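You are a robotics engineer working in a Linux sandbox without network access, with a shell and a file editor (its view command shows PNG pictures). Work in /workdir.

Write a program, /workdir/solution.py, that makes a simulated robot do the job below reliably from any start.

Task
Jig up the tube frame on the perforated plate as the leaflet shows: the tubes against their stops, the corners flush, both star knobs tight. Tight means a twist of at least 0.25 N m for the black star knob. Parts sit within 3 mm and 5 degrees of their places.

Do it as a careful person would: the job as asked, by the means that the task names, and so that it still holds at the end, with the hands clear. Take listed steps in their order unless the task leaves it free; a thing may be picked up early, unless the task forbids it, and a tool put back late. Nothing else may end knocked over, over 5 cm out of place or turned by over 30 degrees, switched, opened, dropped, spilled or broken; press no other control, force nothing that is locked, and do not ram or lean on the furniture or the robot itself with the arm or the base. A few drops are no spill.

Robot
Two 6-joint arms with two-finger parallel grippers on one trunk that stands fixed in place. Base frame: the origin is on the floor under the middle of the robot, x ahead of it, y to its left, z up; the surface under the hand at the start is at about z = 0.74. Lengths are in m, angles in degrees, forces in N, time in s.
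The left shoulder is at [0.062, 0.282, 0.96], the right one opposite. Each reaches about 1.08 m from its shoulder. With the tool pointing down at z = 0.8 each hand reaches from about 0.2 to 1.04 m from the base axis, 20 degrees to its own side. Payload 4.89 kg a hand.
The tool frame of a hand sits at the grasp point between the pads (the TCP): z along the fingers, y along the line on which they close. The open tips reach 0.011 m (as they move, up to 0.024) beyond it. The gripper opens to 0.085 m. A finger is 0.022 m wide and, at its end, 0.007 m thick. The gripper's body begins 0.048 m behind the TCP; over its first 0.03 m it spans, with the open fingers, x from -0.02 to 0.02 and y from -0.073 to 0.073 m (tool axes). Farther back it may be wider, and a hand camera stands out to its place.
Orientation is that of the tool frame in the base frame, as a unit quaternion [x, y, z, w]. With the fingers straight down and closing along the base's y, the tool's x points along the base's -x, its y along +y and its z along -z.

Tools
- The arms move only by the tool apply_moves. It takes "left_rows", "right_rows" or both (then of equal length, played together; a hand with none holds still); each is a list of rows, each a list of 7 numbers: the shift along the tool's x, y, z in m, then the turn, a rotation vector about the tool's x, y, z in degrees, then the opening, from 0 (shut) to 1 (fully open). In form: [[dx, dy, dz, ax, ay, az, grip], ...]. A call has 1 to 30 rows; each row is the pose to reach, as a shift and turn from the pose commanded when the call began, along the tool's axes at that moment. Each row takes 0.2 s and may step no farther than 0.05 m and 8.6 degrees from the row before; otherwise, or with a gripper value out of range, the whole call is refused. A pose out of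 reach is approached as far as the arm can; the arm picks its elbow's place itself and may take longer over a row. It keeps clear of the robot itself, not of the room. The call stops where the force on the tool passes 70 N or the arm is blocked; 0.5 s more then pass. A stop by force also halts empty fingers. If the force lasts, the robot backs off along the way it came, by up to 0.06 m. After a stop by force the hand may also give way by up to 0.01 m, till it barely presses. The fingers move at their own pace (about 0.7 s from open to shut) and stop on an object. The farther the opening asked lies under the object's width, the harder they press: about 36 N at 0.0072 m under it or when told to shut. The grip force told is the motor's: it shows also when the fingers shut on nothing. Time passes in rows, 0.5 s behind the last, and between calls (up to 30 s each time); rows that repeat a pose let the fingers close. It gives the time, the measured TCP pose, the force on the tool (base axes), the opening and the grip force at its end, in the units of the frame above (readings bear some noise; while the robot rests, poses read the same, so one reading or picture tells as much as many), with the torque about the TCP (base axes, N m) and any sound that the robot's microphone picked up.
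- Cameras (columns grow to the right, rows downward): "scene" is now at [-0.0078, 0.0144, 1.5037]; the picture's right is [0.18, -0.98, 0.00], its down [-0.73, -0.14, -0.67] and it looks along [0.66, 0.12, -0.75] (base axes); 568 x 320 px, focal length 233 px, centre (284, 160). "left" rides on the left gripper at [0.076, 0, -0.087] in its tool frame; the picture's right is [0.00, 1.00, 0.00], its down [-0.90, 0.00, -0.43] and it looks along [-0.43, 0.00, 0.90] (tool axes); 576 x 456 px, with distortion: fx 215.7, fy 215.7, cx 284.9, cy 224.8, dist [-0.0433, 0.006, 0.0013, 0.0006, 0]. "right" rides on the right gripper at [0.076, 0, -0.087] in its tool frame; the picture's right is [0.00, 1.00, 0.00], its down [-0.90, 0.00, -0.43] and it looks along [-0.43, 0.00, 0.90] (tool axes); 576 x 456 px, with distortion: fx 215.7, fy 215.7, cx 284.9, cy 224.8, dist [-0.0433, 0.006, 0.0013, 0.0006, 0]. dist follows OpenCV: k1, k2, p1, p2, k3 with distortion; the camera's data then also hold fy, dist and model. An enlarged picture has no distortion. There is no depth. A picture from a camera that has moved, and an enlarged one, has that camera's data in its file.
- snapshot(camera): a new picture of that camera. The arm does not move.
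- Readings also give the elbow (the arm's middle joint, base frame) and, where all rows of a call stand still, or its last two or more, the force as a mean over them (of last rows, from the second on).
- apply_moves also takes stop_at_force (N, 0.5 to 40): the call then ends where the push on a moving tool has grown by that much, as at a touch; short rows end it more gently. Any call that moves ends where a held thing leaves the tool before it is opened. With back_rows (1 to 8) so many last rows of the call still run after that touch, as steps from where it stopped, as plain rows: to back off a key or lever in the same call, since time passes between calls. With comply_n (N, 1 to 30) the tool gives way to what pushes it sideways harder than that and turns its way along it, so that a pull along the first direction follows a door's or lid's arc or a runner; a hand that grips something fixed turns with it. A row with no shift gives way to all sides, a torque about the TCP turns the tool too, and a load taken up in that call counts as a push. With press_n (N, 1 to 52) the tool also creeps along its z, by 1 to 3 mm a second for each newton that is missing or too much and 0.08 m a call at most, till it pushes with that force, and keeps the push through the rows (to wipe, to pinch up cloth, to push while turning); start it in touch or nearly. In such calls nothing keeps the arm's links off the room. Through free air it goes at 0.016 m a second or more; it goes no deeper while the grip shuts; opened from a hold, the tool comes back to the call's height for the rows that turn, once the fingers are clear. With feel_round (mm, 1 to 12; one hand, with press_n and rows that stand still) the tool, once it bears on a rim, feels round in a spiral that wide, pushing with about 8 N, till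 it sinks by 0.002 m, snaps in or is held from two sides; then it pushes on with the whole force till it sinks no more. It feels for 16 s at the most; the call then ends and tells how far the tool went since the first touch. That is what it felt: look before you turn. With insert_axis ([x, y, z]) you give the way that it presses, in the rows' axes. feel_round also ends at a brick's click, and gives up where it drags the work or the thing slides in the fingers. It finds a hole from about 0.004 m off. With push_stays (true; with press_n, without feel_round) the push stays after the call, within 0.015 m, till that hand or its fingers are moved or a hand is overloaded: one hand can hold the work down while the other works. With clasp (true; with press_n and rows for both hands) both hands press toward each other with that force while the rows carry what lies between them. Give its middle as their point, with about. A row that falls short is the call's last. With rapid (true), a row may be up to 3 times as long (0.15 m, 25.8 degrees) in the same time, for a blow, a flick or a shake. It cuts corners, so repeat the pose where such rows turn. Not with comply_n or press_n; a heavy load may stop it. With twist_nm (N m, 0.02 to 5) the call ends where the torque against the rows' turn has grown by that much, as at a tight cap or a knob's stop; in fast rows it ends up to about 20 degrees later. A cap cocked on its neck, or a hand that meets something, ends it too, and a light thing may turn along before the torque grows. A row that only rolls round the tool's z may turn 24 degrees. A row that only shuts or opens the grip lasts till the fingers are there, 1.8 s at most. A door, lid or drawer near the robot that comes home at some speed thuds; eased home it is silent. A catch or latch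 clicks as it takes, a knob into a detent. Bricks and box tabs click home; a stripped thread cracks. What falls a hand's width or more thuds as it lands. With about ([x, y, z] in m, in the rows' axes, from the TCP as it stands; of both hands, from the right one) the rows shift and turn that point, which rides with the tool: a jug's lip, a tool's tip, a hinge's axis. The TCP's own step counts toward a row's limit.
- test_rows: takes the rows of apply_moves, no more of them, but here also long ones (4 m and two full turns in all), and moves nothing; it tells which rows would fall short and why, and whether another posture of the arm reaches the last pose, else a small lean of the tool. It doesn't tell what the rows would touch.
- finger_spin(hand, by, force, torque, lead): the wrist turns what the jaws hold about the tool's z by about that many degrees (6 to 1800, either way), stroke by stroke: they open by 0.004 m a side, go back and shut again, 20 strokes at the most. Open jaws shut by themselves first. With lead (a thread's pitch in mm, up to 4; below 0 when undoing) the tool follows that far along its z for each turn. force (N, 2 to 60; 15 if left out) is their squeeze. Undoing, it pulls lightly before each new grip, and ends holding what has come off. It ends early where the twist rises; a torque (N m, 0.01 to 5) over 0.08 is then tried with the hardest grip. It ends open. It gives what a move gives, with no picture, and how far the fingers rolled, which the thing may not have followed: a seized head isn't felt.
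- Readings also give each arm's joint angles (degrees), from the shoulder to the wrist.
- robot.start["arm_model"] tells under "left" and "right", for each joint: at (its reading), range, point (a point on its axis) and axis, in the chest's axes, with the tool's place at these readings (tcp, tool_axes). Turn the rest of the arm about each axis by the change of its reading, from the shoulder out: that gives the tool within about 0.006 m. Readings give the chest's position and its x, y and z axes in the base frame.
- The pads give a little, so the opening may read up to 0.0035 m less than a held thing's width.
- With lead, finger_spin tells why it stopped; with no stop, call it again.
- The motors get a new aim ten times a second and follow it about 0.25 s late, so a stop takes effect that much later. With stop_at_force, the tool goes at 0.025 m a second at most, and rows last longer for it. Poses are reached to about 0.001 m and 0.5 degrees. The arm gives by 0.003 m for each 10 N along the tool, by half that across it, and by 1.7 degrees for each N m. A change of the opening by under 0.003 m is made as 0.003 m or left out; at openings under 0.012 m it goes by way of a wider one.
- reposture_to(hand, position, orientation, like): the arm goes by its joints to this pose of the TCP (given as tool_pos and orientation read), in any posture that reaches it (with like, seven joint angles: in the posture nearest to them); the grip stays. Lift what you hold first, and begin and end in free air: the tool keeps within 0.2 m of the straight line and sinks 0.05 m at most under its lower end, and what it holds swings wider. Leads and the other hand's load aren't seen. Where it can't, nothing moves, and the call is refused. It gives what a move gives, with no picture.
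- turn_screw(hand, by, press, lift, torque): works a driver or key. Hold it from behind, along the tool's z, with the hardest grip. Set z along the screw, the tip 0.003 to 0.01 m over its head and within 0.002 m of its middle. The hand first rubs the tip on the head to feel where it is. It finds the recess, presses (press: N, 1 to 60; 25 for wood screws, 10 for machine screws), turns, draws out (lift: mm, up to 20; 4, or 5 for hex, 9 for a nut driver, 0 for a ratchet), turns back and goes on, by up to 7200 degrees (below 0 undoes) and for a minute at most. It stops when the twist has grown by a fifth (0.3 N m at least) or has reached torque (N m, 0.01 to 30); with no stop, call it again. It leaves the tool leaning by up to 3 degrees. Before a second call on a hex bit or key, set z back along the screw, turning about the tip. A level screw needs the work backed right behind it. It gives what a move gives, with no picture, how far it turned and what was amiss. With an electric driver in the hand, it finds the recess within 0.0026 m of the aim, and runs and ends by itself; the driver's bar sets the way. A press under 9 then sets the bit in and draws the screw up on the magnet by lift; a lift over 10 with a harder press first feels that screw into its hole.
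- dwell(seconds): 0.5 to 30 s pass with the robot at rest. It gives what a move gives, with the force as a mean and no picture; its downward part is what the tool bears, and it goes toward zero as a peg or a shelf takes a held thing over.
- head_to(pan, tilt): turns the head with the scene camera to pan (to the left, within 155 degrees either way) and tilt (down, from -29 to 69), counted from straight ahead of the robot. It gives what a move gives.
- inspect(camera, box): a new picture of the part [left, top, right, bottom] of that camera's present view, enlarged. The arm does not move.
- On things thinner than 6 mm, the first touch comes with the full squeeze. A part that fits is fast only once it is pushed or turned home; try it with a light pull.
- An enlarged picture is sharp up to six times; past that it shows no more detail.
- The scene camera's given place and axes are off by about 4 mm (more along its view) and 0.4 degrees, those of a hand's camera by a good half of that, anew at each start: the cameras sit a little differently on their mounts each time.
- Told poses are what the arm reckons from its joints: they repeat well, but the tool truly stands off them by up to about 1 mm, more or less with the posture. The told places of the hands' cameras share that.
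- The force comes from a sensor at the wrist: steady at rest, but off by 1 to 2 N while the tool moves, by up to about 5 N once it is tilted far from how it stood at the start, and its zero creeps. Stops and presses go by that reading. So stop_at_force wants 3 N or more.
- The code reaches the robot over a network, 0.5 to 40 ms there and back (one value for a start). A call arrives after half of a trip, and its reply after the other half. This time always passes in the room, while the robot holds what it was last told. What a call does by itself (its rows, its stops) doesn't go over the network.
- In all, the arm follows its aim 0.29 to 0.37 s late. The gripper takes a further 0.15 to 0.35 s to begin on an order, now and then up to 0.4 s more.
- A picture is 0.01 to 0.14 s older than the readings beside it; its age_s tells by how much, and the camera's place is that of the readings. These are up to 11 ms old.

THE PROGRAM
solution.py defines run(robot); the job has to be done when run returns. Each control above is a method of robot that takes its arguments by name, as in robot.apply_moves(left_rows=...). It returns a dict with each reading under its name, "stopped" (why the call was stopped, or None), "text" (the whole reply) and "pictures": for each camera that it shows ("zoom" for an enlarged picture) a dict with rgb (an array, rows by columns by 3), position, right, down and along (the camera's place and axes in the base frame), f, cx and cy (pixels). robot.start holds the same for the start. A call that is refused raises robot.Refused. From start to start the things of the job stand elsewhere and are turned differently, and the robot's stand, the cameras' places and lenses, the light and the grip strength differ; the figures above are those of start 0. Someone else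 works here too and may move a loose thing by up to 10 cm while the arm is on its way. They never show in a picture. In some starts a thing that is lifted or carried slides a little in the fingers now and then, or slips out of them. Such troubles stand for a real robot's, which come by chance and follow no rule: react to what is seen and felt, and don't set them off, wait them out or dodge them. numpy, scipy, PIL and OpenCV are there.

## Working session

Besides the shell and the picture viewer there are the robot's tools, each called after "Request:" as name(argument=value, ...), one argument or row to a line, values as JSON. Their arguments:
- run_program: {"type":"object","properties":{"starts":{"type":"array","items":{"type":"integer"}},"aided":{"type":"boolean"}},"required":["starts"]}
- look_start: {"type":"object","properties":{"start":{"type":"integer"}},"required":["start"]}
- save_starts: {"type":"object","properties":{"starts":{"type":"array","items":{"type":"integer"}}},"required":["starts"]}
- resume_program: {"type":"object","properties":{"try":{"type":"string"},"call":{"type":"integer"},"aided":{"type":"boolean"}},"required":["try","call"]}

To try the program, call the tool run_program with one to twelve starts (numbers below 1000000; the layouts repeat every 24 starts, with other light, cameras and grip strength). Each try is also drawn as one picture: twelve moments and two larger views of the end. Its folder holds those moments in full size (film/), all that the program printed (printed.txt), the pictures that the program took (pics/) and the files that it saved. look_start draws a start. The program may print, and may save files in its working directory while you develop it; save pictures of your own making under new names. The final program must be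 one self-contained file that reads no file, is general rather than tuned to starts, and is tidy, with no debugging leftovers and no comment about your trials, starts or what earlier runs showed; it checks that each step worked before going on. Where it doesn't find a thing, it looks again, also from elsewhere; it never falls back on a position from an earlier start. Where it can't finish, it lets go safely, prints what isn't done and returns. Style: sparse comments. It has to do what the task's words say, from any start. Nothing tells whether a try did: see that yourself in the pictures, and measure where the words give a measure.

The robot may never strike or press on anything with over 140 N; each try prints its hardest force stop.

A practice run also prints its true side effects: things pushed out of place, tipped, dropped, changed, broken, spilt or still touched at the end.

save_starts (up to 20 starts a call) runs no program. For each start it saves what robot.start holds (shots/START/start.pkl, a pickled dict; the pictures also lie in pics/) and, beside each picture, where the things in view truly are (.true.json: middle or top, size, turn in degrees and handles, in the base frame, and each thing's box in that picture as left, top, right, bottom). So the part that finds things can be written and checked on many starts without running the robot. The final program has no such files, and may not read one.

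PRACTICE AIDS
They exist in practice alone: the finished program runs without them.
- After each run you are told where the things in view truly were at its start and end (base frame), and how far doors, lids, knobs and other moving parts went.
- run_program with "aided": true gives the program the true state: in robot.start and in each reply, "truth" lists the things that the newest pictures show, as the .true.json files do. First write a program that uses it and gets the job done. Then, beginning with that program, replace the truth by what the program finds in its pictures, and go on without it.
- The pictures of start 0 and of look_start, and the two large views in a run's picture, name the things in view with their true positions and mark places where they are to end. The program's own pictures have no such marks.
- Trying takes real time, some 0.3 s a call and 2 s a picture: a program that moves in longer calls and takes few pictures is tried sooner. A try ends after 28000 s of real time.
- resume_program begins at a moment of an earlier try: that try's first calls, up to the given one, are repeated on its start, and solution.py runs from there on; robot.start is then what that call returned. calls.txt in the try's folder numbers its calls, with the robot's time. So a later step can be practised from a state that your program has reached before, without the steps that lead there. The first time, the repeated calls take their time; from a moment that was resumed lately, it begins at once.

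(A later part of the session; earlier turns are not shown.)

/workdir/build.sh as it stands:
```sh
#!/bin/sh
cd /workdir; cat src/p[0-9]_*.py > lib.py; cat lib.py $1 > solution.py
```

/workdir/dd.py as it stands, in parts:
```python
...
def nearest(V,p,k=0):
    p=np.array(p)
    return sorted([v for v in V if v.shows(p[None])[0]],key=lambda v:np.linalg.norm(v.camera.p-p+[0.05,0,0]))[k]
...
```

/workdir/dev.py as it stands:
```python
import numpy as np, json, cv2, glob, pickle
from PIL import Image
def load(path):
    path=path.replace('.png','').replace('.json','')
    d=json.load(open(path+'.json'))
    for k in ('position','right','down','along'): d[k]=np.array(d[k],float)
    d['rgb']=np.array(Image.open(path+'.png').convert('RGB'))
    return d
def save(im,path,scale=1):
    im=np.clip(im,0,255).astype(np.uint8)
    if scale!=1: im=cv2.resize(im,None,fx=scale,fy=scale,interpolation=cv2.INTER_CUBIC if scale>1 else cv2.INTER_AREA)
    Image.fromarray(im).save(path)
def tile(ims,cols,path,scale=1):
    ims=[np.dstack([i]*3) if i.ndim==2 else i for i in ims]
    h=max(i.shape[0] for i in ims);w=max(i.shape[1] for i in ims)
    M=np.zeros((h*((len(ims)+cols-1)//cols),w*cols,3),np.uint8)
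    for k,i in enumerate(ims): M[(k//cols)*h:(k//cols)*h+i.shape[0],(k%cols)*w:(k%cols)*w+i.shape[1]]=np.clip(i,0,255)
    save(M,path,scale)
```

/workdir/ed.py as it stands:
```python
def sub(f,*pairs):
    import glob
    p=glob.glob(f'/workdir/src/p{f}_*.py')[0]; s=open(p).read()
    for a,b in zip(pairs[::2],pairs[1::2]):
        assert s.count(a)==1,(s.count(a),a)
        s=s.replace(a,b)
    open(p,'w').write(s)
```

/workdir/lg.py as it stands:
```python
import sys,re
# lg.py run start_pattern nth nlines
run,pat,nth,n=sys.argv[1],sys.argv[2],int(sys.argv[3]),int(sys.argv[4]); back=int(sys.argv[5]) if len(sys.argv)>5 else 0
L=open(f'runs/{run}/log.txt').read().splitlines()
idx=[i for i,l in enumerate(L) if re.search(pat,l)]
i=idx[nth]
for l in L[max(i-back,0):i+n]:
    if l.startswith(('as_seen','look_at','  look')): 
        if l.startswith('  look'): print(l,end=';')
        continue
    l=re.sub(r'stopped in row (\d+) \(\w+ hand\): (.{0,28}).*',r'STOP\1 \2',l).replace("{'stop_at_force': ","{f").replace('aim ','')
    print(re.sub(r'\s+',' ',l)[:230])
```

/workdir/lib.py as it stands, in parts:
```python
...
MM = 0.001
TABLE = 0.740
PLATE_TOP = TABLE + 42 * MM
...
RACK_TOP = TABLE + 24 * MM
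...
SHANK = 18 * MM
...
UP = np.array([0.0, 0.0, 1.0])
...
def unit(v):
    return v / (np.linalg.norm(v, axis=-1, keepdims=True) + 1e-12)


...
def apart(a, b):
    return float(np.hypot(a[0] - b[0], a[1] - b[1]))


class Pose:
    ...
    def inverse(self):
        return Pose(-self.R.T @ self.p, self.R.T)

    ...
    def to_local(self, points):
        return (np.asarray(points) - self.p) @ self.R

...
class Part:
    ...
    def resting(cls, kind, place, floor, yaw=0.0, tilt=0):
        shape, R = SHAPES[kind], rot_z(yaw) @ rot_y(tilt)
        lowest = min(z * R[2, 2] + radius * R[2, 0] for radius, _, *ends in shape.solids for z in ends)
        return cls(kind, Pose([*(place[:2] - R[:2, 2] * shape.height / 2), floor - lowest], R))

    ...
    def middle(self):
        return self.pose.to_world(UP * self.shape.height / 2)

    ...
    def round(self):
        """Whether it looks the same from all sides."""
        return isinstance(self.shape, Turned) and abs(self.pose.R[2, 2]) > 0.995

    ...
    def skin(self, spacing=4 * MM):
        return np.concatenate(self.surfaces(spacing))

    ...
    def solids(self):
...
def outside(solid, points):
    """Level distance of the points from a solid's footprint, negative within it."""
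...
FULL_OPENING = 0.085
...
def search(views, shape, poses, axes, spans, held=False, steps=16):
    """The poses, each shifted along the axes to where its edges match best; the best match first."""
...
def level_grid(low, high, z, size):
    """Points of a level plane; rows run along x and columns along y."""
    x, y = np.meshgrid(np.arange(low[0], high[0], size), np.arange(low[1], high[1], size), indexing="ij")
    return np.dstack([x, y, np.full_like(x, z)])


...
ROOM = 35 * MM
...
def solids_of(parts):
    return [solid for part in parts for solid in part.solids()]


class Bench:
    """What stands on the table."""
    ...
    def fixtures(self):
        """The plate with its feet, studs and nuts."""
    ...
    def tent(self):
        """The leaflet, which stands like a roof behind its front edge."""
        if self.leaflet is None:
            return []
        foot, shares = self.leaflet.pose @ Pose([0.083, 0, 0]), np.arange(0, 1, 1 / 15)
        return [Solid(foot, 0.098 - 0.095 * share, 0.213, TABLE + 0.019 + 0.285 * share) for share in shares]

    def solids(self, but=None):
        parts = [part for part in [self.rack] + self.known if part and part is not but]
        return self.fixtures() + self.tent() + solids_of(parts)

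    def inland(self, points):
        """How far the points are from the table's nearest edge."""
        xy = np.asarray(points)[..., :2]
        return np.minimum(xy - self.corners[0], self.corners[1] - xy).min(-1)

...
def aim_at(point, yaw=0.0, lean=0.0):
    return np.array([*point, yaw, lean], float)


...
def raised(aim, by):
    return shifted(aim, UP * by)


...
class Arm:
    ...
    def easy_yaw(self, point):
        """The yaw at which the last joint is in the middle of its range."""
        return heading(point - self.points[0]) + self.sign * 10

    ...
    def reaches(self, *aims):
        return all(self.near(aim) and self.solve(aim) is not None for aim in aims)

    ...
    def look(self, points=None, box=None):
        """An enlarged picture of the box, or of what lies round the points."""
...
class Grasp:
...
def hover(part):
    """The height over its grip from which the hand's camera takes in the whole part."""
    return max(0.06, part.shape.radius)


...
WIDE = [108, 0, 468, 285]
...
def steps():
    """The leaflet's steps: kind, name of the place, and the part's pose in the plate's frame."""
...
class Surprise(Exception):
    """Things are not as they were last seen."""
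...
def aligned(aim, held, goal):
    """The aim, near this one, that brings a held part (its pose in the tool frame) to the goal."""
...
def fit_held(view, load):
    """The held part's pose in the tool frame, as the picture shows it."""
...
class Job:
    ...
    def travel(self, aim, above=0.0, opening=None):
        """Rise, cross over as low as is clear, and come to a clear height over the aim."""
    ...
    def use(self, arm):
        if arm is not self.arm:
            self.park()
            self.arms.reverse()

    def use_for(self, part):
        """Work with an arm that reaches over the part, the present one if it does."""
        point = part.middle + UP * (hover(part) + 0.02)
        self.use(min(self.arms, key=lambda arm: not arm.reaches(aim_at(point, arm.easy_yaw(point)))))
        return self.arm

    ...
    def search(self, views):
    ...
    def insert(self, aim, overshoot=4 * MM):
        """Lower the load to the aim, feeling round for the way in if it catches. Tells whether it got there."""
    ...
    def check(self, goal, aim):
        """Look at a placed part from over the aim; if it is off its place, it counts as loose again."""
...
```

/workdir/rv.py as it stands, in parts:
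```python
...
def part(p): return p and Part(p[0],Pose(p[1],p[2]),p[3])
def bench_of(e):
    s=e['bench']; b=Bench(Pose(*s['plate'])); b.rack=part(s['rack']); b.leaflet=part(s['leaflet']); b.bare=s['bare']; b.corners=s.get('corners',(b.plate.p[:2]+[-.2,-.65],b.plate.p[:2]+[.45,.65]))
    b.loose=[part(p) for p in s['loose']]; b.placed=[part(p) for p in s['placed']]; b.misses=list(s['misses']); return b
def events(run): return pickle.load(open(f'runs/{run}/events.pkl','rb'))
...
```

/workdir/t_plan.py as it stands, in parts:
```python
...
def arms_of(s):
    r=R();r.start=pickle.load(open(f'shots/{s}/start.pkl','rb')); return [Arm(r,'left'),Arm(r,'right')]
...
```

View /workdir/v/a.png

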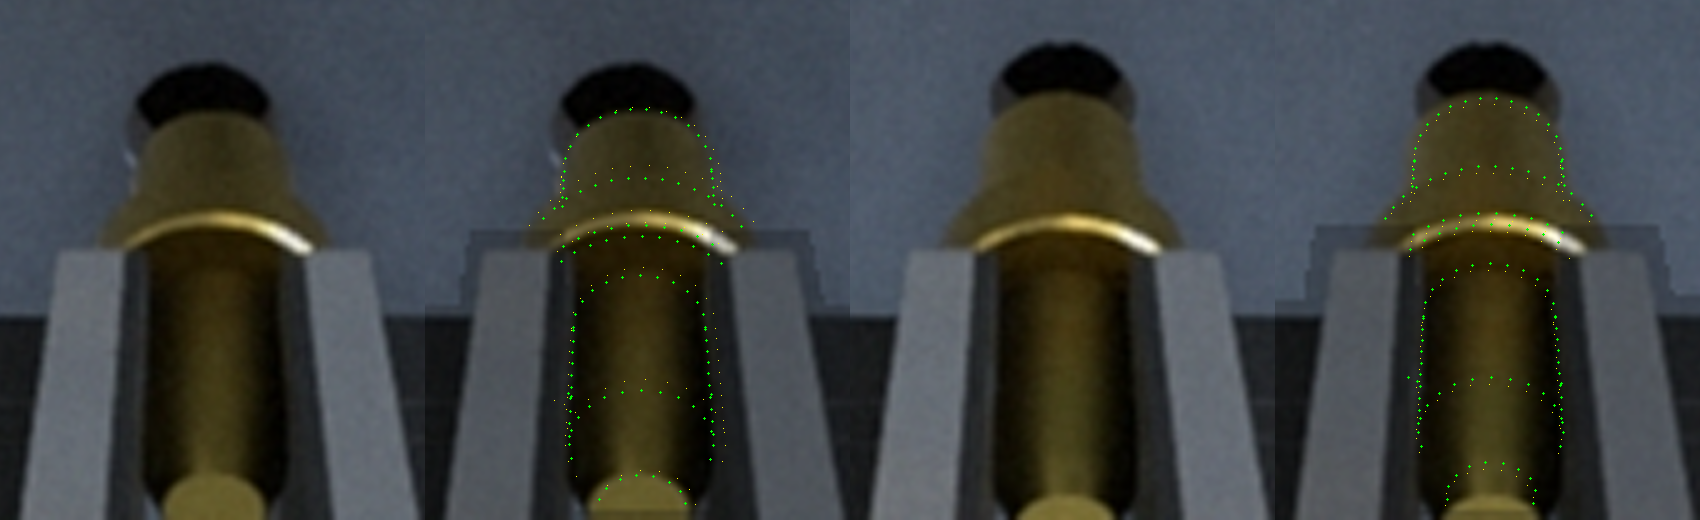

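```bash
cd /workdir; python lg.py 027_start83 "was missed" 0 6 22; echo ------; python lg.py 027_start82 "in the way of the bar" 0 3 16; echo -----; python lg.py 027_start82 "held thing left" 0 5 16; echo ----;  python lg.py 027_start81 "held thing left" 0 2 8;  python lg.py 027_start81 "n.*held thing left" 1 2 8
```

```text
 <cross plate [ 0.5349 -0.4644 0.745 ] b83.6 t0 m0.64>
 <bar [0.6408 0.4434 0.746 ] b0.3 t0 m0.70>
 <bar [0.6405 0.3543 0.746 ] b-3.7 t0 m0.56>
 <short tube [ 0.834 -0.4107 0.7525] b-62.7 t0 m0.69>
 <short tube [ 0.5949 -0.3627 0.7525] b2.4 t0 m0.67>
 <knob [0.7937 0.3737 0.753 ] b0.0 t0 m0.46>
 <knob [0.7905 0.1978 0.753 ] b0.0 t0 m0.43>
 <ring [0.5749 0.5478 0.7445] b0.0 t0 m0.42>
 <ring [0.989 0.24 0.7445] b0.0 t0 m0.40>
 <long tube [ 0.7663 -0.0253 0.7991] b-90.2 t45 m1.47>
step_toward <long tube [ 0.7704 -0.0004 0.7945] b89.6 t0 m0.00>
 t376.3 l n19 [0.4175 0.6189 1.0484] [0.2 0.1] w85.3 F[ 0.8 -0.9 0.2] T[0.13 0.09 0.02] 
take [right <long tube [ 0.7663 -0.0253 0.7991] b-90.2 t45 m1.47> pick[ 0.7663 -0.0252 0.8172 89.8129 -0.3144] place[ 0.7255 -0.5799 0.7706 -0. 0. ] open0.053 c0.8]
 t380.8 r n18 [ 0.7666 -0.0255 0.9557] [89.8 -0.4] w53.1 F[0.6 0. 0.1] T[0.01 0.07 0. ] 
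  look #55; confirmed <long tube [ 0.7676 -0.0254 0.7991] b-90.4 t45 m0.72> d [ 1.25 -0.11 0. ]
 -> look_at [0.0009 0.0008 0. ]
 t382.9 r n6 [ 0.7677 -0.0255 0.8504] [89.4 -0. ] w53.1 F[0.2 0.6 0.4] T[-0.07 0.03 0.02] 
 t385.9 r n11 {f6} [ 0.7679 -0.0253 0.8169] [89.9 -0.4] w53.1 F[0.6 0.2 0.3] T[-0.01 0.1 0.01] 
 t387.4 r n1 [ 0.7678 -0.0253 0.8167] [89.9 -0.4] w32.5 F[-0.6 0.3 0.3] T[-0.05 0.06 0.01] 
 t388.7 r n1 [ 0.7677 -0.0253 0.8168] [89.9 -0.4] w52.8 F[0.1 0.6 0.2] T[-0.07 0.03 0.01] 
 ! take Surprise('the long tube was missed')
 ! step_toward Surprise('the long tube was missed')
look_again -0.025
empty_hand
 t390.4 r n5 [ 0.7686 -0.0252 0.9502] [89.9 -0.5] w52.8 F[ 0.2 0.8 -0.2] T[-0.11 0.01 0. ] 
 t394.3 r n15 [ 0.8169 -0.0171 1.0506] [-0.2 6.1] w85.3 F[ 0.4 0.8 -0.1] T[-0.12 0.05 -0.02] 
------
 t729.1 r n1 [0.6946 0.0002 0.8325] [-0.3 -0.1] w50.5 F[ 0.5 -0.4 -0.5] T[ 0.04 0.07 -0.01] 
 t730.5 r n4 [0.6947 0. 0.8787] [-0.3 -0.1] w50.5 F[ 0.3 -0.5 -0.2] T[ 0.08 0.03 -0.01] 
  look #108; -> as_seen <cross plate [ 0.695 -0.0005 0.795 ] b-0.2 t0 m0.00>
 confirmed <cross plate [ 0.6948 -0.0004 0.795 ] b-0.3 t0 m0.74> d [-0.27 0.17 0. ]
step_toward <bar [0.6953 0.0995 0.813 ] b-0.2 t0 m0.00>
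 t735.1 r n18 [ 0.4203 -0.6208 1.0489] [0.3 0. ] w85.3 F[0.7 0.1 0.1] T[-0.02 0.11 -0.01] 
take [left <bar [0.6305 0.3543 0.746 ] b-1.1 t0 m0.68> pick[ 0.6305 0.3543 0.7647 -1.1073 0. ] place[ 0.6953 0.0995 0.8317 -0.1711 0. ] open0.050 c0.4]
 t738.3 l n12 [0.6302 0.3546 0.8476] [-0.8 0.1] w50.5 F[-0.3 0.3 -0.3] T[-0.07 -0.04 0. ] 
  look #109; confirmed <bar [0.6302 0.3546 0.746 ] b-0.9 t0 m0.94> d [-0.33 0.23 0. ]
 -> look_at [0. 0. 0.]
 t740.1 l n5 [0.6305 0.3547 0.7846] [-1.3 0.1] w50.5 F[-0.3 0.2 -0.1] T[-0.05 -0.06 -0.02] 
 t742.0 l n7 {f6} [0.6305 0.3551 0.7728] [-0.9 -0.3] w50.5 F[0.1 0.2 1.2] T[-0.06 -0.09 0. ] STOP7 the force on the tool change
 ! take Surprise('something is in the way of the bar')
 ! step_toward Surprise('something is in the way of the bar')
look_again 0
-----
 -> as_seen <bar [0.6951 0.0994 0.813 ] b-0.2 t0 m0.00>
 confirmed <bar [0.6961 0.0991 0.813 ] b-0.1 t0 m0.64> d [ 0.98 -0.29 0. ]
step_toward <ring [0.6953 0.0995 0.8235] b0.0 t0 m0.00>
 t1193.8 r n20 [ 0.4228 -0.62 1.0533] [ 0. -0.2] w85.3 F[ 0. 0.1 -0.1] T[-0.03 0. 0. ] 
take [left <ring [0.7554 0.2685 0.7445] b-154.9 t0 m1.20> pick[ 0.7604 0.2685 0.7649 -0.1711 0. ] place[ 0.7001 0.0982 0.8439 -15.1711 0. ] open0.038 c1.6]
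 t1197.6 l n15 [0.7585 0.2673 0.8251] [-0.3 0. ] w38.3 F[-0.5 0.3 -0.1] T[-0.11 -0.09 0. ] 
  look #213; confirmed <ring [0.7553 0.2684 0.7445] b-154.9 t0 m0.73> d [-0.09 -0.1 0. ]
 -> look_at [0. 0. 0.]
 t1199.4 l n4 [0.7602 0.2686 0.7978] [-0.3 0. ] w38.3 F[-0.5 0.6 0. ] T[-0.14 -0.05 0.02] 
 t1202.2 l n11 {f6} [0.7601 0.2688 0.7649] [ 0.1 -0. ] w38.3 F[-0.5 0.2 0.5] T[-0.08 -0.07 -0.01] 
 t1203.7 l n1 [0.7601 0.2688 0.7649] [ 0.1 -0. ] w28.1 F[-0.5 0.5 0.4] T[-0.07 -0.08 -0.01] 
 -> take [left <ring [0.7553 0.2684 0.7445] b-154.9 t0 m1.20> pick[ 0.7603 0.2684 0.7649 -0.1711 0. ] place[ 0.7001 0.0982 0.8439 -15.1711 0. ] open0.038 c1.2]
fit_in [ 0.7001 0.0982 0.8439 -15.1711 0. ] <ring [0.6953 0.0995 0.8235] b0.0 t0 m0.00>
 t1205.2 l n5 [0.7608 0.2689 0.8817] [ 0.1 -0. ] w0.0 F[-0.4 0.4 -0.7] T[-0.1 -0.07 0. ] STOP5 the held thing left the tool
 ! fit_in Surprise('STOP5 the held thing left the tool
 ! step_toward Surprise('STOP5 the held thing left the tool
look_again 0
empty_hand
----
  look #25; confirmed <stop [0.513 0.2963 0.76 ] b0.0 t0 m0.79> d [-0.08 0.34 0. ]
 -> look_at [0. 0. 0.]
 t147.8 l n4 [0.513 0.2963 0.8144] [-7.5 -0.2] w34.8 F[-0.4 -0.5 1.1] T[ 0.07 -0.07 0.01] 
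 t150.3 l n9 {f6} [0.5125 0.2961 0.7866] [-7. -0.3] w34.8 F[0.5 0.2 0.7] T[-0.03 0.06 0.01] 
 t151.8 l n1 [0.5124 0.2962 0.7866] [-7. -0.3] w24.9 F[0.3 0.6 0.7] T[-0.02 0.04 0.02] 
 -> take [left <stop [0.513 0.2963 0.76 ] b0.0 t0 m0.47> pick[ 0.513 0.2963 0.7866 -7.3641 0. ] place[ 0.6945 -0.0998 0.8106 -44.8641 0. ] open0.035 c0.1]
fit_in [ 0.6945 -0.0998 0.8106 -44.8641 0. ] <stop [ 0.6945 -0.0998 0.784 ] b0.0 t0 m0.00>
 t153.3 l n5 [0.5126 0.297 0.8929] [-7. -0.1] w0.0 F[-0.4 0.4 0.5] T[-0.05 -0.06 -0.01] STOP4 the held thing left the tool
 ! fit_in Surprise('STOP4 the held thing left the tool
 confirmed <stop [0.513 0.2963 0.76 ] b0.0 t0 m0.79> d [-0.08 0.34 0. ]
 -> look_at [0. 0. 0.]
 t147.8 l n4 [0.513 0.2963 0.8144] [-7.5 -0.2] w34.8 F[-0.4 -0.5 1.1] T[ 0.07 -0.07 0.01] 
 t150.3 l n9 {f6} [0.5125 0.2961 0.7866] [-7. -0.3] w34.8 F[0.5 0.2 0.7] T[-0.03 0.06 0.01] 
 t151.8 l n1 [0.5124 0.2962 0.7866] [-7. -0.3] w24.9 F[0.3 0.6 0.7] T[-0.02 0.04 0.02] 
 -> take [left <stop [0.513 0.2963 0.76 ] b0.0 t0 m0.47> pick[ 0.513 0.2963 0.7866 -7.3641 0. ] place[ 0.6945 -0.0998 0.8106 -44.8641 0. ] open0.035 c0.1]
fit_in [ 0.6945 -0.0998 0.8106 -44.8641 0. ] <stop [ 0.6945 -0.0998 0.784 ] b0.0 t0 m0.00>
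 t153.3 l n5 [0.5126 0.297 0.8929] [-7. -0.1] w0.0 F[-0.4 0.4 0.5] T[-0.05 -0.06 -0.01] STOP4 the held thing left the tool
 ! fit_in Surprise('STOP4 the held thing left the tool
 ! step_toward Surprise('STOP4 the held thing left the tool
```

```bash
cd /workdir; for r in runs/02[4-7]_start*; do grep -H "held .* d \[" $r/log.txt | awk -v r=$r '{print}' ; done | python -c "
import sys,re,numpy as np
n=0
for l in sys.stdin:
    m=re.search(r'runs/(\S+)/log.txt:\s+held (.*) d \[(.*?)\] turn \[(.*?)\]',l); d=np.array(m[3].split(),float); t=np.array(m[4].split(),float); n+=1
    if abs(d).max()>2 or abs(t[:2]).max()>3: print(m[1],m[2],d,t)
print(n)
"; grep -c "held thing left" runs/02[3-7]_start*/printed.txt
```

```text
024_start49 short tube [-4.47  0.12  7.48] [-0.  -0.8 -0. ]
024_start49 bar [ 3.61  0.55 -3.53] [-0.   0.4 -0.2]
024_start49 bar [-4.11  0.35  4.49] [0.1 0.6 0.4]
024_start51 stop [-0.77 -0.78  2.74] [ 0.  -0.3  0. ]
024_start52 stop [-0.74  0.63  3.16] [-0.   2.8 -0. ]
024_start52 bar [-0.74  0.59  5.98] [-0.   0.8  0.2]
024_start53 long tube [-2.18 -0.49  6.99] [ 0.1 -3.1  0.3]
024_start53 cross plate [0.09 0.01 2.41] [0.  2.8 0. ]
025_start57 long tube [-1.25  0.22  1.7 ] [ 0.  -4.4  0.2]
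026_start75 stop [-0.01  0.07  2.82] [-0.   3.9 -0. ]
026_start75 stop [-0.61  0.18  0.23] [-0.1  4.7 -0.1]
026_start75 long tube [-0.67 -0.15  9.72] [ 0.  -1.6  0.1]
026_start76 stop [-6.66 -0.51  2.79] [  0.  -14.1   0.2]
026_start77 pin [-1.43  0.2   2.01] [0.  5.1 0.1]
027_start78 pin [-5.15 -0.17 10.59] [-0.   4.9  0. ]
027_start78 cross plate [0.84 0.76 3.11] [ 0.   0.6 -0.2]
027_start79 pin [-0.74 -0.26  2.42] [-0.   1.1 -0. ]
027_start79 knob [ 3.67 -0.37 -3.69] [-6.7  0.  -6.7]
027_start81 bar [ 0.16 -0.16  6.07] [-0.  -0.5 -0.1]
027_start82 stop [-0.09 -1.02  3.02] [0.  3.3 0. ]
421
runs/023_start24/printed.txt:0
runs/023_start25/printed.txt:1
runs/023_start26/printed.txt:0
runs/023_start28/printed.txt:0
runs/023_start29/printed.txt:4
runs/023_start30/printed.txt:0
runs/023_start31/printed.txt:0
runs/023_start34/printed.txt:1
runs/024_start48/printed.txt:0
runs/024_start49/printed.txt:0
runs/024_start50/printed.txt:0
runs/024_start51/printed.txt:1
runs/024_start52/printed.txt:1
runs/024_start53/printed.txt:0
runs/025_start54/printed.txt:2
runs/025_start55/printed.txt:3
runs/025_start56/printed.txt:0
runs/025_start57/printed.txt:2
runs/025_start58/printed.txt:0
runs/025_start59/printed.txt:0
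runs/026_start72/printed.txt:0
runs/026_start73/printed.txt:0
runs/026_start74/printed.txt:0
runs/026_start75/printed.txt:0
runs/026_start76/printed.txt:0
runs/026_start77/printed.txt:2
runs/027_start78/printed.txt:0
runs/027_start79/printed.txt:0
runs/027_start80/printed.txt:0
runs/027_start81/printed.txt:2
runs/027_start82/printed.txt:1
runs/027_start83/printed.txt:0
```

```bash
cd /workdir; cat ed.py t_plan.py t_mc.py; ls v/*.pkl
```

```text
def sub(f,*pairs):
    import glob
    p=glob.glob(f'/workdir/src/p{f}_*.py')[0]; s=open(p).read()
    for a,b in zip(pairs[::2],pairs[1::2]):
        assert s.count(a)==1,(s.count(a),a)
        s=s.replace(a,b)
    open(p,'w').write(s)
from ds import *
import time,sys
class R: pass
def arms_of(s):
    r=R();r.start=pickle.load(open(f'shots/{s}/start.pkl','rb')); return [Arm(r,'left'),Arm(r,'right')]
def play(B,arms,goal,row,quiet=True):
    for k in range(8):
        t=time.time();a=next_action(B,arms,goal);t=time.time()-t
        if a is None: row.append(f'{goal.kind}:NONE({t:.0f}s)');return False
        if arms[0] is not a.arm: arms.reverse()
        B.loose.remove(a.part)
        if isinstance(a,Slide): row.append(f'{"DRAW" if a.opening else "DRAG"} {a.part.kind} {a.arm.side[0]} {a.pick[3:].round()} {(a.shifts[-1][:2]*1e3).round()} c{a.cost:.1f} {t:.0f}s;');B.loose.append(a.goal);continue
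        if a.cost>3.5 or a.goal is not goal or t>4: row.append(f'{a.part.kind}{a.part.tilt or ""}{"" if a.goal is goal else " VIA"} {a.arm.side[0]} c{a.cost:.1f} {a.pick[3:].round()}>{a.place[3:].round()} {t:.0f}s;')
        if a.goal is goal: B.placed.append(goal);return True
        B.loose.append(a.goal)
    row.append('LOOP'); return False
if __name__=="__main__":
  for s in map(int,sys.argv[1:]):
    arms=arms_of(s); B=pickle.load(open(f'v/bench{s}.pkl','rb'));row=[];T=time.time()
    for kind,_,pose in steps(): play(B,arms,Part(kind,B.plate@pose),row)
    print(s,f'{time.time()-T:.0f}s',*row)
from t_plan import *
def case(seed,kinds):
    rng=np.random.default_rng(seed); s=int(rng.integers(12)); kind=kinds[rng.integers(len(kinds))]
    arms=arms_of(s); B=pickle.load(open(f'v/bench{s}.pkl','rb'))
    G=[Part(k,B.plate@pose) for k,_,pose in steps()]
    n=int(rng.choice([i for i,g in enumerate(G) if g.kind==kind]))
    for g in G[:n+1]:
        src=min([p for p in B.loose if p.kind==g.kind],key=lambda p:apart(p.middle,g.middle)); B.loose.remove(src)
    B.placed=G[:n]
    while True:
        u=rng.uniform(0,1)**1.7; xy=(src.middle*(1-u)+G[n].middle*u)[:2]+rng.normal(0,.03,2)
        tilt={'stop':rng.choice([90,90,90,0,180]),'pin':90,'knob':rng.choice([0,50,50,180])}.get(kind,0)
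        yaw=rng.uniform(0,360) if rng.random()<.6 else rng.normal(0,8)+180*rng.integers(2)
        for floor in ([TABLE,RACK_TOP,PLATE_TOP] if rng.random()<.3 else [PLATE_TOP,RACK_TOP,TABLE]):
            p=Part.resting(kind,xy,floor,yaw,int(tilt))
            base={PLATE_TOP:B.slab,RACK_TOP:B.rack.solids()[0]}.get(floor)
            if base and outside(base,p.middle)>-.004: continue
            if floor==TABLE and (outside(B.slab,p.middle)<-.025 or outside(B.rack.solids()[0],p.middle)<0): continue
            sk=p.skin(); sk=sk[sk[:,2]>floor+.001]
            if clearance(sk,B.solids(),under=True)>0 and B.inland(p.middle)>.01:
                B.loose.append(p); return s,arms,B,G,n,p
if __name__=="__main__":
    kinds=sys.argv[3].split(',')
    for seed in range(int(sys.argv[1]),int(sys.argv[2])):
        s,arms,B,G,n,p=case(seed,kinds); row=[]; T=time.time()
        ok=all(play(B,arms,g,row) for g in G[n:] if g.kind==p.kind)
        rel=((p.middle-[*B.plate.p[:2],TABLE])*1e3).round().astype(int)
        print('ok ' if ok else 'BAD',seed,s,n,p.kind,p.tilt,rel,round(p.bearing),f'{time.time()-T:.0f}s',*(row if not ok or any('DRA' in r for r in row) else []),flush=True)
v/bench0.pkl
v/bench1.pkl
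v/bench10.pkl
v/bench11.pkl
v/bench2.pkl
v/bench3.pkl
v/bench4.pkl
v/bench5.pkl
v/bench6.pkl
v/bench7.pkl
v/bench8.pkl
v/bench9.pkl
```

```bash
cd /workdir; cat > /tmp/e.py <<'E'
import sys; sys.path.insert(0,'/workdir')
from ed import sub
sub(4,'''    def play(self, rows, **options):
''','''    def nearest(self, aim):
        """The aim, drawn in and leaning out by as much as it takes to reach it."""
        aim = aim.copy()
        for _ in range(20):
            if not self.reaches(aim):
                aim[:2] -= 0.012 * unit(aim[:2] - self.points[0][:2])
                aim[4] += 1.5
        return aim

    def play(self, rows, **options):
''')
sub(6,'''        for _ in range(20):
            if not arm.reaches(aim):
                aim[:2] -= 0.012 * unit(aim[:2] - arm.points[0][:2])
                aim[4] += 1.5
        self.travel(aim, opening=FULL_OPENING)
''','''        self.travel(arm.nearest(aim), opening=FULL_OPENING)
''',
'''        """Work with an arm that reaches over the part, the present one if it does."""
        point = part.middle + UP * (hover(part) + 0.02)
        self.use(min(self.arms, key=lambda arm: not arm.reaches(aim_at(point, arm.easy_yaw(point)))))
        return self.arm
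''','''        """Work with the arm that gets best over the part, the present one if it will do. Gives its aim there."""
        point = part.middle + UP * (hover(part) + 0.02)
        aims = {arm: arm.nearest(aim_at(point, arm.easy_yaw(point))) for arm in self.arms}
        self.use(min(aims, key=lambda arm: apart(aims[arm], point)))
        return aims[self.arm]
''',
'''        """Look at a placed part from over the aim; if it is off its place, it counts as loose again."""
        self.travel(aim, above=hover(goal))
''','''        """Look at a placed part from the aim; if it is off its place, it counts as loose again."""
        self.travel(aim)
''',
'''            self.check(goal, self.arm.aim)
''','''            self.check(goal, raised(self.arm.aim, hover(goal)))
''',
'''                self.check(part, aim_at(part.middle, self.use_for(part).easy_yaw(part.middle)))
''','''                self.check(part, self.use_for(part))
''',
'''        arm = self.use_for(knob)
        start = aim_at(top, arm.easy_yaw(top) + 150)
''','''        self.use_for(knob)
        arm = self.arm
        start = aim_at(top, arm.easy_yaw(top) + 150)
''',
'''    """The held part's pose in the tool frame, as the picture shows it."""
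''','''    """Two readings of the held part's pose in the tool frame, as gripped and as slid; the likelier comes first."""
''',
'''    return tool.inverse() @ (slid if slid_agree > agree + 0.14 + 0.02 * odd / MM else steady)
''','''    poses = (slid, steady) if slid_agree > agree + 0.14 + 0.02 * odd / MM else (steady, slid)
    return [tool.inverse() @ pose for pose in poses]
''',
'''        load = Part(rest.kind, fit_held(self.arm.look(box=WIDE), self.load))
        aim = aligned(aim, load.pose, rest)
''','''        aim = aligned(aim, fit_held(self.arm.look(box=WIDE), self.load)[0], rest)
''',
'''        for _ in range(3):
            self.travel(aim)
''','''        gripped = self.load
        for reading in (0, 1, 0):
            self.travel(aim)
''',
'''            self.load.pose = fit_held(view, self.load)
''','''            self.load = Part(goal.kind, fit_held(view, gripped)[reading])
''',
'''        raise Surprise(f"the {goal.kind} won't go in")
''','''        self.load = gripped
        raise Surprise(f"the {goal.kind} won't go in")
''',
'''        return -4 * MM < self.arm.opening - self.grasp.width < 2.5 * MM
''','''        return -4 * MM < self.arm.opening - self.grasp.width < 2.5 * MM + self.grasp.slack
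''')
sub(5,'''    width: float
    opening: float
    cost: float

''','''    width: float
    slack: float
    opening: float
    cost: float

''',
'Grasp(held, width, width + slack + spare, cost + extra)','Grasp(held, width, slack, width + slack + spare, cost + extra)',
'''the best first; slack widens the opening."""''','''the best first. Slack is how much wider it may be for lying askew."""''',
'''        if part.tilt % 180 or top - low > 28 * MM or min(abs(low - TABLE), abs(low - PLATE_TOP)) > 3 * MM:
''','''        if part.tilt % 180 or top - low > 28 * MM or abs(low - np.array([TABLE, RACK_TOP, PLATE_TOP])).min() > 3 * MM:
''')
E
python /tmp/e.py; sh build.sh
python - <<'E'
import sys; sys.path.insert(0,'/workdir')
from rv import *
from t_plan import *
E=events('027_start82'); arms=arms_of(10)
e=[e for e in E if e['what']=='step_toward' and e['args'][0]=='bar' and any(p[0]=='bar' and p[1][2]>.76 for p in e['bench']['loose'])][0]
B=bench_of(e); g=part(e['args']); row=[]
print([(p.kind,p.middle.round(3)) for p in B.loose if p.kind=='bar'])
print(play(B,arms,g,row),row)
E
```

```text
[('bar', array([0.769, 0.537, 0.746])), ('bar', array([0.655, 0.21 , 0.77 ]))]
True []
```

```bash
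cd /workdir; python - <<'E'
import sys; sys.path.insert(0,'/workdir')
from rv import *
from t_plan import *
E=events('027_start82'); arms=arms_of(10)
e=[e for e in E if e['what']=='step_toward' and e['args'][0]=='bar' and any(p[0]=='bar' and p[1][2]>.76 for p in e['bench']['loose'])][1]
B=bench_of(e); g=part(e['args']); row=[]
print([(p.kind,p.middle.round(3)) for p in B.loose if p.kind=='bar'])
print(play(B,arms,g,row),row)
for s in range(12):
    B=pickle.load(open(f'v/bench{s}.pkl','rb'))
    print(s,B.plate.p.round(3),round(B.plate.yaw,1),'rack',B.plate.to_local(B.rack.middle).round(3)[:2],'leaf',B.plate.to_local(B.leaflet.middle).round(3)[:2],round(B.leaflet.pose.yaw), np.round(np.array(B.corners)-B.plate.p[:2],2).tolist())
E
```

```text
[('bar', array([0.655, 0.21 , 0.77 ]))]
True ['DRAG bar l [-89.   0.] [-1. 25.] c1.1 1s;', 'bar VIA l c0.0 [1. 0.]>[-0.  0.] 0s;']
0 [0.695 0.1   0.782] -0.3 rack [-0.051  0.254] leaf [ 0.242 -0.033] -15 [[-0.2, -0.65], [0.45, 0.65]]
1 [ 0.795 -0.05   0.782] 0.3 rack [-0.049  0.254] leaf [ 0.228 -0.077] -10 [[-0.2, -0.65], [0.45, 0.65]]
2 [ 0.695 -0.     0.782] 0.6 rack [-0.047  0.255] leaf [ 0.224 -0.034] -4 [[-0.2, -0.65], [0.45, 0.65]]
3 [ 0.745 -0.05   0.782] -0.2 rack [-0.05   0.255] leaf [ 0.21  -0.083] -6 [[-0.2, -0.65], [0.45, 0.65]]
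4 [ 0.594 -0.001  0.782] -0.5 rack [-0.052  0.255] leaf [ 0.204 -0.044] 6 [[-0.2, -0.65], [0.45, 0.65]]
5 [0.795 0.1   0.782] 0.6 rack [-0.048  0.254] leaf [0.21  0.016] -2 [[-0.2, -0.65], [0.45, 0.65]]
6 [0.745 0.1   0.782] 0.3 rack [-0.048  0.254] leaf [ 0.24  -0.025] -3 [[-0.2, -0.65], [0.45, 0.65]]
7 [0.645 0.001 0.782] 0.3 rack [-0.049  0.254] leaf [0.226 0.019] -6 [[-0.2, -0.65], [0.44, 0.65]]
8 [0.796 0.001 0.782] 0.1 rack [-0.049  0.254] leaf [ 0.204 -0.006] 0 [[-0.2, -0.65], [0.45, 0.65]]
9 [0.695 0.051 0.782] 0.3 rack [-0.049  0.254] leaf [ 0.232 -0.009] -2 [[-0.2, -0.65], [0.45, 0.65]]
10 [ 0.695 -0.001  0.782] -0.3 rack [-0.051  0.256] leaf [ 0.246 -0.059] 7 [[-0.2, -0.65], [0.45, 0.65]]
11 [0.695 0.    0.782] 0.1 rack [-0.049  0.254] leaf [ 0.226 -0.09 ] 0 [[-0.2, -0.65], [0.45, 0.65]]
```

```bash
cd /workdir; cat > t_syn.py <<'E'
from t_plan import *
def layout(seed):
    rng=np.random.default_rng(seed); s=int(rng.integers(12)); B0=pickle.load(open(f'v/bench{s}.pkl','rb'))
    c=np.array([rng.choice([.595,.645,.695,.745,.795,.795,.845]),rng.choice([-.1,-.05,0,.05,.1,.15]),PLATE_TOP])
    B=Bench(Pose(c)); o=np.r_[c[:2],0]
    B.corners=(c[:2]+[-.2,-.65],c[:2]+[.45,.65])
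    B.rack=Part.resting('rack',o+[-.05,.255,0],TABLE)
    B.leaflet=Part.resting('leaflet',o+[rng.uniform(.2,.25),rng.uniform(-.1,.03),0],TABLE,rng.uniform(-15,8))
    def put(kind,xr,yr,yaw=None,tilt=0,gap=.016,plate=.004,rack=.002):
        for _ in range(3000):
            p=Part.resting(kind,o+[rng.uniform(*xr),rng.uniform(*yr),0],TABLE,rng.uniform(0,360) if yaw is None else rng.uniform(-yaw,yaw),tilt)
            sk=p.skin(.005)
            far=lambda S:min([outside(x,sk).min() for x in S]+[1])
            if far([B.slab])>plate and far(B.fixtures()[1:])>0.002 and far(B.rack.solids())>rack and far(B.tent())>.005 and far(solids_of(B.loose))>gap and B.inland(sk).min()>-.005 and apart(p.middle,(0,0))<1.14:
                B.loose.append(p); return p
        raise ValueError(kind)
    holes=[(x,y) for x in (-.125,-.075,-.025,.025) for y in (.23,.28)]
    n=int(rng.integers(3,7))
    for k in rng.permutation(8)[:n]: B.loose.append(Part.resting('stop',o+[*holes[k],0],RACK_TOP-SHANK))
    put('long tube',(-.05,.09),(-.225,-.195),12,plate=-.008); put('long tube',(-.05,.09),(-.32,-.27),12)
    for _ in range(2): put('bar',(-.12,.25),(.33,.6))
    for _ in range(2): put('short tube',(-.13,.27),(-.5,-.27))
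    put('cross plate',(-.17,.25),(-.6,-.3))
    for _ in range(2): put('knob',(.05,.3),(.18,.4),plate=-.007)
    for _ in range(2): put('ring',(-.15,.32),(.22,.56))
    for _ in range(2): put('pin',(-.19,.24),(-.12,.52))
    for _ in range(6-n): put('stop',(-.2,.1),(.03,.4),tilt=90*(rng.random()<.35))
    grid=level_grid(*B.corners,TABLE,.02).reshape(-1,3)
    B.bare=grid[(np.min([outside(x,grid) for x in B.solids()],0)>ROOM)&(B.inland(grid)>ROOM)]
    return s,B
if __name__=="__main__":
  for seed in range(int(sys.argv[1]),int(sys.argv[2])):
    try: s,B=layout(seed)
    except ValueError as e: print('skip',seed,e); continue
    arms=arms_of(s); row=[]; T=time.time(); ok=True
    for kind,_,pose in steps():
        if not play(B,arms,Part(kind,B.plate@pose),row):
            ok=False; row.append(str([(p.tilt,((p.middle-B.plate.p)[:2]*1e3).round().astype(int).tolist(),round(p.bearing)) for p in B.loose if p.kind==kind])); B.placed.append(Part(kind,B.plate@pose)); B.loose.remove([p for p in B.loose if p.kind==kind][-1])
    print('ok ' if ok else 'BAD',seed,B.plate.p[:2],f'{time.time()-T:.0f}s',*[r for r in row if 'VIA' not in r or 'stop90' not in r or True],flush=True)
E
(OMP_NUM_THREADS=1 timeout 560 python t_syn.py 0 40 > v/syn0.txt 2>&1 &) ; OMP_NUM_THREADS=1 timeout 560 python t_syn.py 40 80 > v/syn1.txt 2>&1; sleep 5; cat v/syn0.txt v/syn1.txt | cut -c1-330
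```

```text
ok  0 [0.795 0.05 ] 8s long tube r c4.2 [-11.  24.]>[90. 24.] 2s; DRAG long tube r [91.  0.] [  0. -25.] c2.4 1s;
ok  1 [0.745 0.1  ] 5s DRAG long tube l [-89.   0.] [  0. -25.] c2.6 1s;
ok  2 [ 0.645 -0.1  ] 2s
ok  3 [ 0.595 -0.05 ] 1s stop90 VIA l c0.1 [  3. -45.]>[-45.  45.] 0s; stop90 VIA l c0.4 [-95.  40.]>[  0. -50.] 0s;
BAD 4 [0.845 0.15 ] 20s long tube l c4.5 [12. 24.]>[-90.  24.] 2s; DRAG long tube r [89.  0.] [ -0. -25.] c4.8 2s; short tube VIA r c7.9 [0. 0.]>[0. 0.] 1s; short tube l c4.6 [-0. 24.]>[-0. 24.] 0s; short tube:NONE(9s) [(0, [253, -420], 81)] cross plate r c4.1 [-25.  12.]>[-0. 12.] 1s;
BAD 5 [ 0.795 -0.1  ] 26s stop r c1.9 [38. 12.]>[15. 12.] 6s; bar l c3.7 [-72.  24.]>[-0. 24.] 1s; ring:NONE(8s) [(0, [256, 315], 0)] knob:NONE(10s) [(0, [256, 215], 0)]
ok  6 [0.745 0.05 ] 8s stop90 VIA l c4.1 [-19.   0.]>[-0.  0.] 1s; stop90 VIA l c0.0 [ -0. -45.]>[30. 45.] 0s; long tube l c5.3 [8. 0.]>[-90.   0.] 4s;
ok  7 [0.795 0.1  ] 7s short tube r c4.2 [ 5. 24.]>[ 0. 24.] 1s; DRAG cross plate r [6. 0.] [-25.  -3.] c3.3 1s;
ok  8 [ 0.695 -0.05 ] 3s
ok  9 [0.845 0.15 ] 15s stop90 VIA l c0.5 [-70.  45.]>[ 60. -45.] 0s; pin l c4.4 [-0. 24.]>[-7. 24.] 1s; DRAG long tube r [80.  0.] [ -5. -25.] c5.3 2s; long tube l c4.7 [-10.  24.]>[-90.  24.] 2s; short tube VIA r c7.9 [65.  0.]>[-0.  0.] 4s; short tube l c4.7 [ 0. 24.]>[-0. 24.] 1s; short tube r c5.9 [68. 24.]>[ 0. 24.] 0s; cr
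BAD 10 [ 0.845 -0.05 ] 225s stop r c4.0 [30. 24.]>[ 8. 24.] 0s; pin r c4.2 [-15.  24.]>[15. 24.] 1s; long tube:NONE(206s) [(0, [66, -215], 2), (0, [55, -279], 10)] bar:NONE(3s) [(0, [215, 391], -53)] knob:NONE(8s) [(0, [266, 195], 0)]
ok  11 [0.595 0.1  ] 2s stop90 VIA l c5.7 [-7. -0.]>[-90.   0.] 1s; stop90 VIA l c0.0 [  0. -45.]>[22. 45.] 0s;
ok  12 [0.645 0.15 ] 2s
ok  13 [0.845 0.1  ] 15s long tube l c5.6 [-2. 24.]>[-90.  24.] 1s; DRAG long tube r [80.  0.] [ -4. -25.] c3.1 0s; short tube VIA r c6.4 [-94.   0.]>[-0.  0.] 9s; short tube r c3.5 [19. 12.]>[-0. 12.] 0s; knob l c3.5 [ 0. 24.]>[-22.  24.] 0s;
ok  14 [0.795 0.05 ] 9s stop90 VIA l c0.1 [48. 45.]>[ 15. -45.] 2s; stop90 VIA l c3.0 [6. 0.]>[-0.  0.] 2s; stop90 VIA l c0.0 [ -0. -45.]>[15. 45.] 0s; long tube r c4.2 [ 4. 24.]>[90. 24.] 1s; DRAG long tube r [88.  0.] [ -1. -25.] c2.4 1s; DRAW knob l [ 90. -15.] [20. 33.] c1.7 0s;
ok  15 [0.795 0.1  ] 5s long tube l c6.2 [ 7. 24.]>[-90.  24.] 1s; DRAG long tube r [86.  0.] [ -2. -25.] c2.9 0s; short tube r c4.2 [-30.  24.]>[ 0. 24.] 1s;
ok  16 [0.745 0.1  ] 5s stop90 VIA l c4.2 [39. 40.]>[45. 40.] 3s; stop90 VIA l c0.0 [ 45. -45.]>[22. 45.] 0s;
ok  17 [ 0.795 -0.1  ] 13s stop90 VIA l c0.1 [-30.  40.]>[ 30. -50.] 0s; stop r c3.8 [38. 24.]>[ 7. 24.] 0s; knob l c3.7 [-7. 24.]>[-30.  24.] 1s;
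ok  18 [ 0.695 -0.05 ] 3s
ok  19 [0.695 0.   ] 4s long tube r c3.8 [5. 0.]>[90.  0.] 1s;
ok  20 [ 0.645 -0.05 ] 6s stop90 VIA r c5.3 [82. 20.]>[-0. 20.] 3s; stop90 VIA r c1.1 [ -0. -45.]>[-0. 45.] 0s; long tube r c3.8 [-6.  0.]>[90.  0.] 1s;
ok  21 [0.795 0.   ] 8s long tube r c4.1 [ 4. 12.]>[90. 12.] 2s; DRAG short tube r [-9.  0.] [-25.   4.] c5.2 1s;
ok  22 [0.695 0.05 ] 2s stop90 VIA l c0.2 [ 68. -45.]>[ 7. 45.] 0s; DRAG long tube r [79.  0.] [ -5. -25.] c2.4 0s;
ok  23 [0.795 0.   ] 7s long tube r c4.1 [-3. 12.]>[90. 12.] 2s;
ok  24 [0.695 0.1  ] 4s long tube r c8.0 [-2.  0.]>[90.  0.] 1s;
ok  25 [0.645 0.15 ] 4s stop90 VIA l c4.8 [-83.  20.]>[ 0. 20.] 1s; stop90 VIA l c0.1 [  0. -45.]>[30. 45.] 0s; short tube VIA r c4.9 [18.  0.]>[-0.  0.] 1s;
ok  26 [0.745 0.05 ] 4s stop90 VIA l c0.1 [-32. -45.]>[15. 45.] 0s;
ok  27 [ 0.795 -0.05 ] 15s stop90 VIA l c6.9 [-94.  20.]>[45. 20.] 3s; stop90 VIA l c0.1 [ 45. -45.]>[ 0. 45.] 0s; stop l c5.7 [ 0. 24.]>[-30.  24.] 1s; long tube r c7.0 [-6.  0.]>[90.  0.] 1s; bar l c4.1 [-56.  24.]>[ 0. 24.] 0s; knob l c3.6 [-15.  24.]>[-30.  24.] 0s;
BAD 28 [ 0.795 -0.05 ] 21s stop r c3.7 [30. 24.]>[ 8. 24.] 1s; short tube:NONE(9s) [(0, [196, -485], -112)]
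ok  29 [0.595 0.05 ] 3s DRAG long tube l [-87.   0.] [  1. -25.] c2.5 1s;
ok  30 [0.645 0.1  ] 1s stop90 VIA l c0.3 [-62.  40.]>[ 22. -50.] 0s;
ok  40 [ 0.795 -0.1  ] 10s bar l c3.7 [50. 24.]>[-0. 24.] 1s; knob l c3.7 [-8. 24.]>[-30.  24.] 1s;
ok  41 [0.845 0.1  ] 25s DRAG long tube r [-79.   0.] [-5. 25.] c6.7 11s; long tube l c6.1 [11. 24.]>[-90.  24.] 1s; DRAG long tube r [86.  0.] [ -2. -25.] c5.5 1s; short tube VIA r c7.8 [21. 12.]>[ 0. 12.] 4s; DRAG cross plate r [1. 0.] [-25.  -0.] c5.8 1s;
ok  42 [0.795 0.05 ] 8s stop90 VIA l c0.6 [-103.   40.]>[ 22. -50.] 0s; long tube r c4.2 [-7. 24.]>[90. 24.] 1s; DRAG long tube r [93.  0.] [  2. -25.] c2.4 1s; short tube r c5.1 [-47.  24.]>[-0. 24.] 0s;
BAD 43 [0.795 0.   ] 19s stop90 VIA l c0.8 [-91. -50.]>[ 8. 40.] 0s; long tube r c4.1 [-2. 12.]>[90. 12.] 2s; bar:NONE(10s) [(0, [249, 339], 43)]
ok  44 [0.595 0.1  ] 4s DRAG long tube l [-92.   0.] [ -1. -25.] c2.4 1s;
ok  45 [0.795 0.1  ] 8s long tube l c7.2 [ 8. 12.]>[-90.  12.] 2s; short tube r c4.2 [-2. 24.]>[ 0. 24.] 1s;
BAD 46 [ 0.845 -0.05 ] 222s stop l c3.4 [-7. 24.]>[-15.  24.] 4s; stop VIA l c8.0 [7. 0.]>[7. 0.] 4s; stop r c5.0 [68. 24.]>[ 8. 24.] 0s; long tube:NONE(208s) [(0, [73, -210], 7), (0, [-42, -283], 7)] knob l c3.7 [ 0. 24.]>[-30.  24.] 1s;
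ok  47 [0.795 0.05 ] 4s long tube r c4.2 [ 3. 24.]>[90. 24.] 1s; DRAG long tube r [97.  0.] [  3. -25.] c2.4 0s;
ok  48 [0.695 0.   ] 4s long tube r c3.5 [-3.  0.]>[90.  0.] 1s;
ok  49 [0.695 0.15 ] 4s short tube VIA r c5.9 [66.  0.]>[-0.  0.] 1s;
ok  50 [0.795 0.1  ] 14s pin l c3.5 [-15.  24.]>[-15.  24.] 1s; long tube l c4.3 [12. 24.]>[-90.  24.] 2s; short tube r c4.8 [ 1. 24.]>[-0. 24.] 1s; knob l c9.1 [-8. 24.]>[-22.  24.] 8s;
ok  51 [0.845 0.15 ] 8s long tube l c4.3 [-2. 24.]>[-90.  24.] 1s; DRAG long tube r [97.  0.] [  3. -25.] c3.8 1s; cross plate r c3.8 [12. 12.]>[ 0. 12.] 0s; DRAG knob l [-45.   0.] [-18.  18.] c4.1 1s;
BAD 52 [ 0.795 -0.05 ] 16s stop r c3.7 [30. 24.]>[ 7. 24.] 1s; knob:NONE(6s) [(0, [291, 286], 0)]
ok  53 [0.595 0.1  ] 4s stop90 VIA l c6.8 [-62.  -0.]>[90.  0.] 1s; stop90 VIA l c0.0 [ -0. -45.]>[22. 45.] 0s; long tube l c3.9 [3. 0.]>[-90.   0.] 1s;
ok  54 [ 0.645 -0.05 ] 3s DRAG long tube r [87.  0.] [ -1. -25.] c2.4 1s;
ok  55 [0.795 0.1  ] 7s long tube l c4.8 [11. 24.]>[-90.  24.] 1s; DRAG long tube r [79.  0.] [ -5. -25.] c2.9 1s; short tube r c4.9 [ 7. 24.]>[ 0. 24.] 1s;
BAD 56 [0.795 0.   ] 16s stop90 VIA l c0.3 [-74.  45.]>[ 45. -45.] 1s; stop90 VIA l c5.3 [-7. 20.]>[-45.  20.] 3s; stop90 VIA l c0.1 [ 45. -45.]>[-0. 45.] 0s; pin:NONE(1s) [(0, [202, -28], 0)] long tube r c4.1 [ 8. 12.]>[90. 12.] 2s; DRAW knob l [0. 0.] [ 0. 20.] c4.0 1s;
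ok  57 [0.795 0.1  ] 7s stop90 VIA l c1.2 [-120.  -45.]>[30. 45.] 0s; short tube r c4.4 [57. 24.]>[ 0. 24.] 1s;
ok  58 [0.695 0.05 ] 3s DRAG long tube r [99.  0.] [  4. -25.] c2.4 0s;
ok  59 [0.795 0.1  ] 5s short tube r c4.4 [22. 24.]>[-0. 24.] 1s;
ok  60 [0.695 0.   ] 11s stop90 VIA l c0.0 [ 11. -45.]>[ 0. 45.] 2s; stop90 VIA l c5.5 [-31.   0.]>[-0. -0.] 5s; stop90 VIA l c0.5 [ 90. -45.]>[ 0. 45.] 0s;
ok  61 [0.695 0.1  ] 3s long tube r c6.4 [2. 0.]>[90.  0.] 1s;
BAD 62 [0.795 0.05 ] 21s ring:NONE(9s) [(0, [282, 246], 0)] knob:NONE(6s) [(0, [276, 333], 0)]
ok  63 [0.745 0.15 ] 5s short tube VIA r c7.1 [47.  0.]>[0. 0.] 1s; bar l c6.8 [-6.  0.]>[0. 0.] 0s;
BAD 64 [0.845 0.15 ] 23s pin:NONE(1s) [(0, [225, 209], 0)] DRAG long tube l [-89.   0.] [  1. -25.] c5.1 3s; long tube l c4.1 [ 1. 24.]>[-90.  24.] 2s; short tube VIA r c10.8 [-7. 24.]>[-0. 24.] 11s; short tube l c4.6 [ 0. 24.]>[-0. 24.] 1s; short tube r c5.0 [25. 24.]>[-0. 24.] 0s; cross plate r c3.6 [28. 12.]>[ 0. 12.] 0s;
ok  65 [0.595 0.05 ] 1s
```

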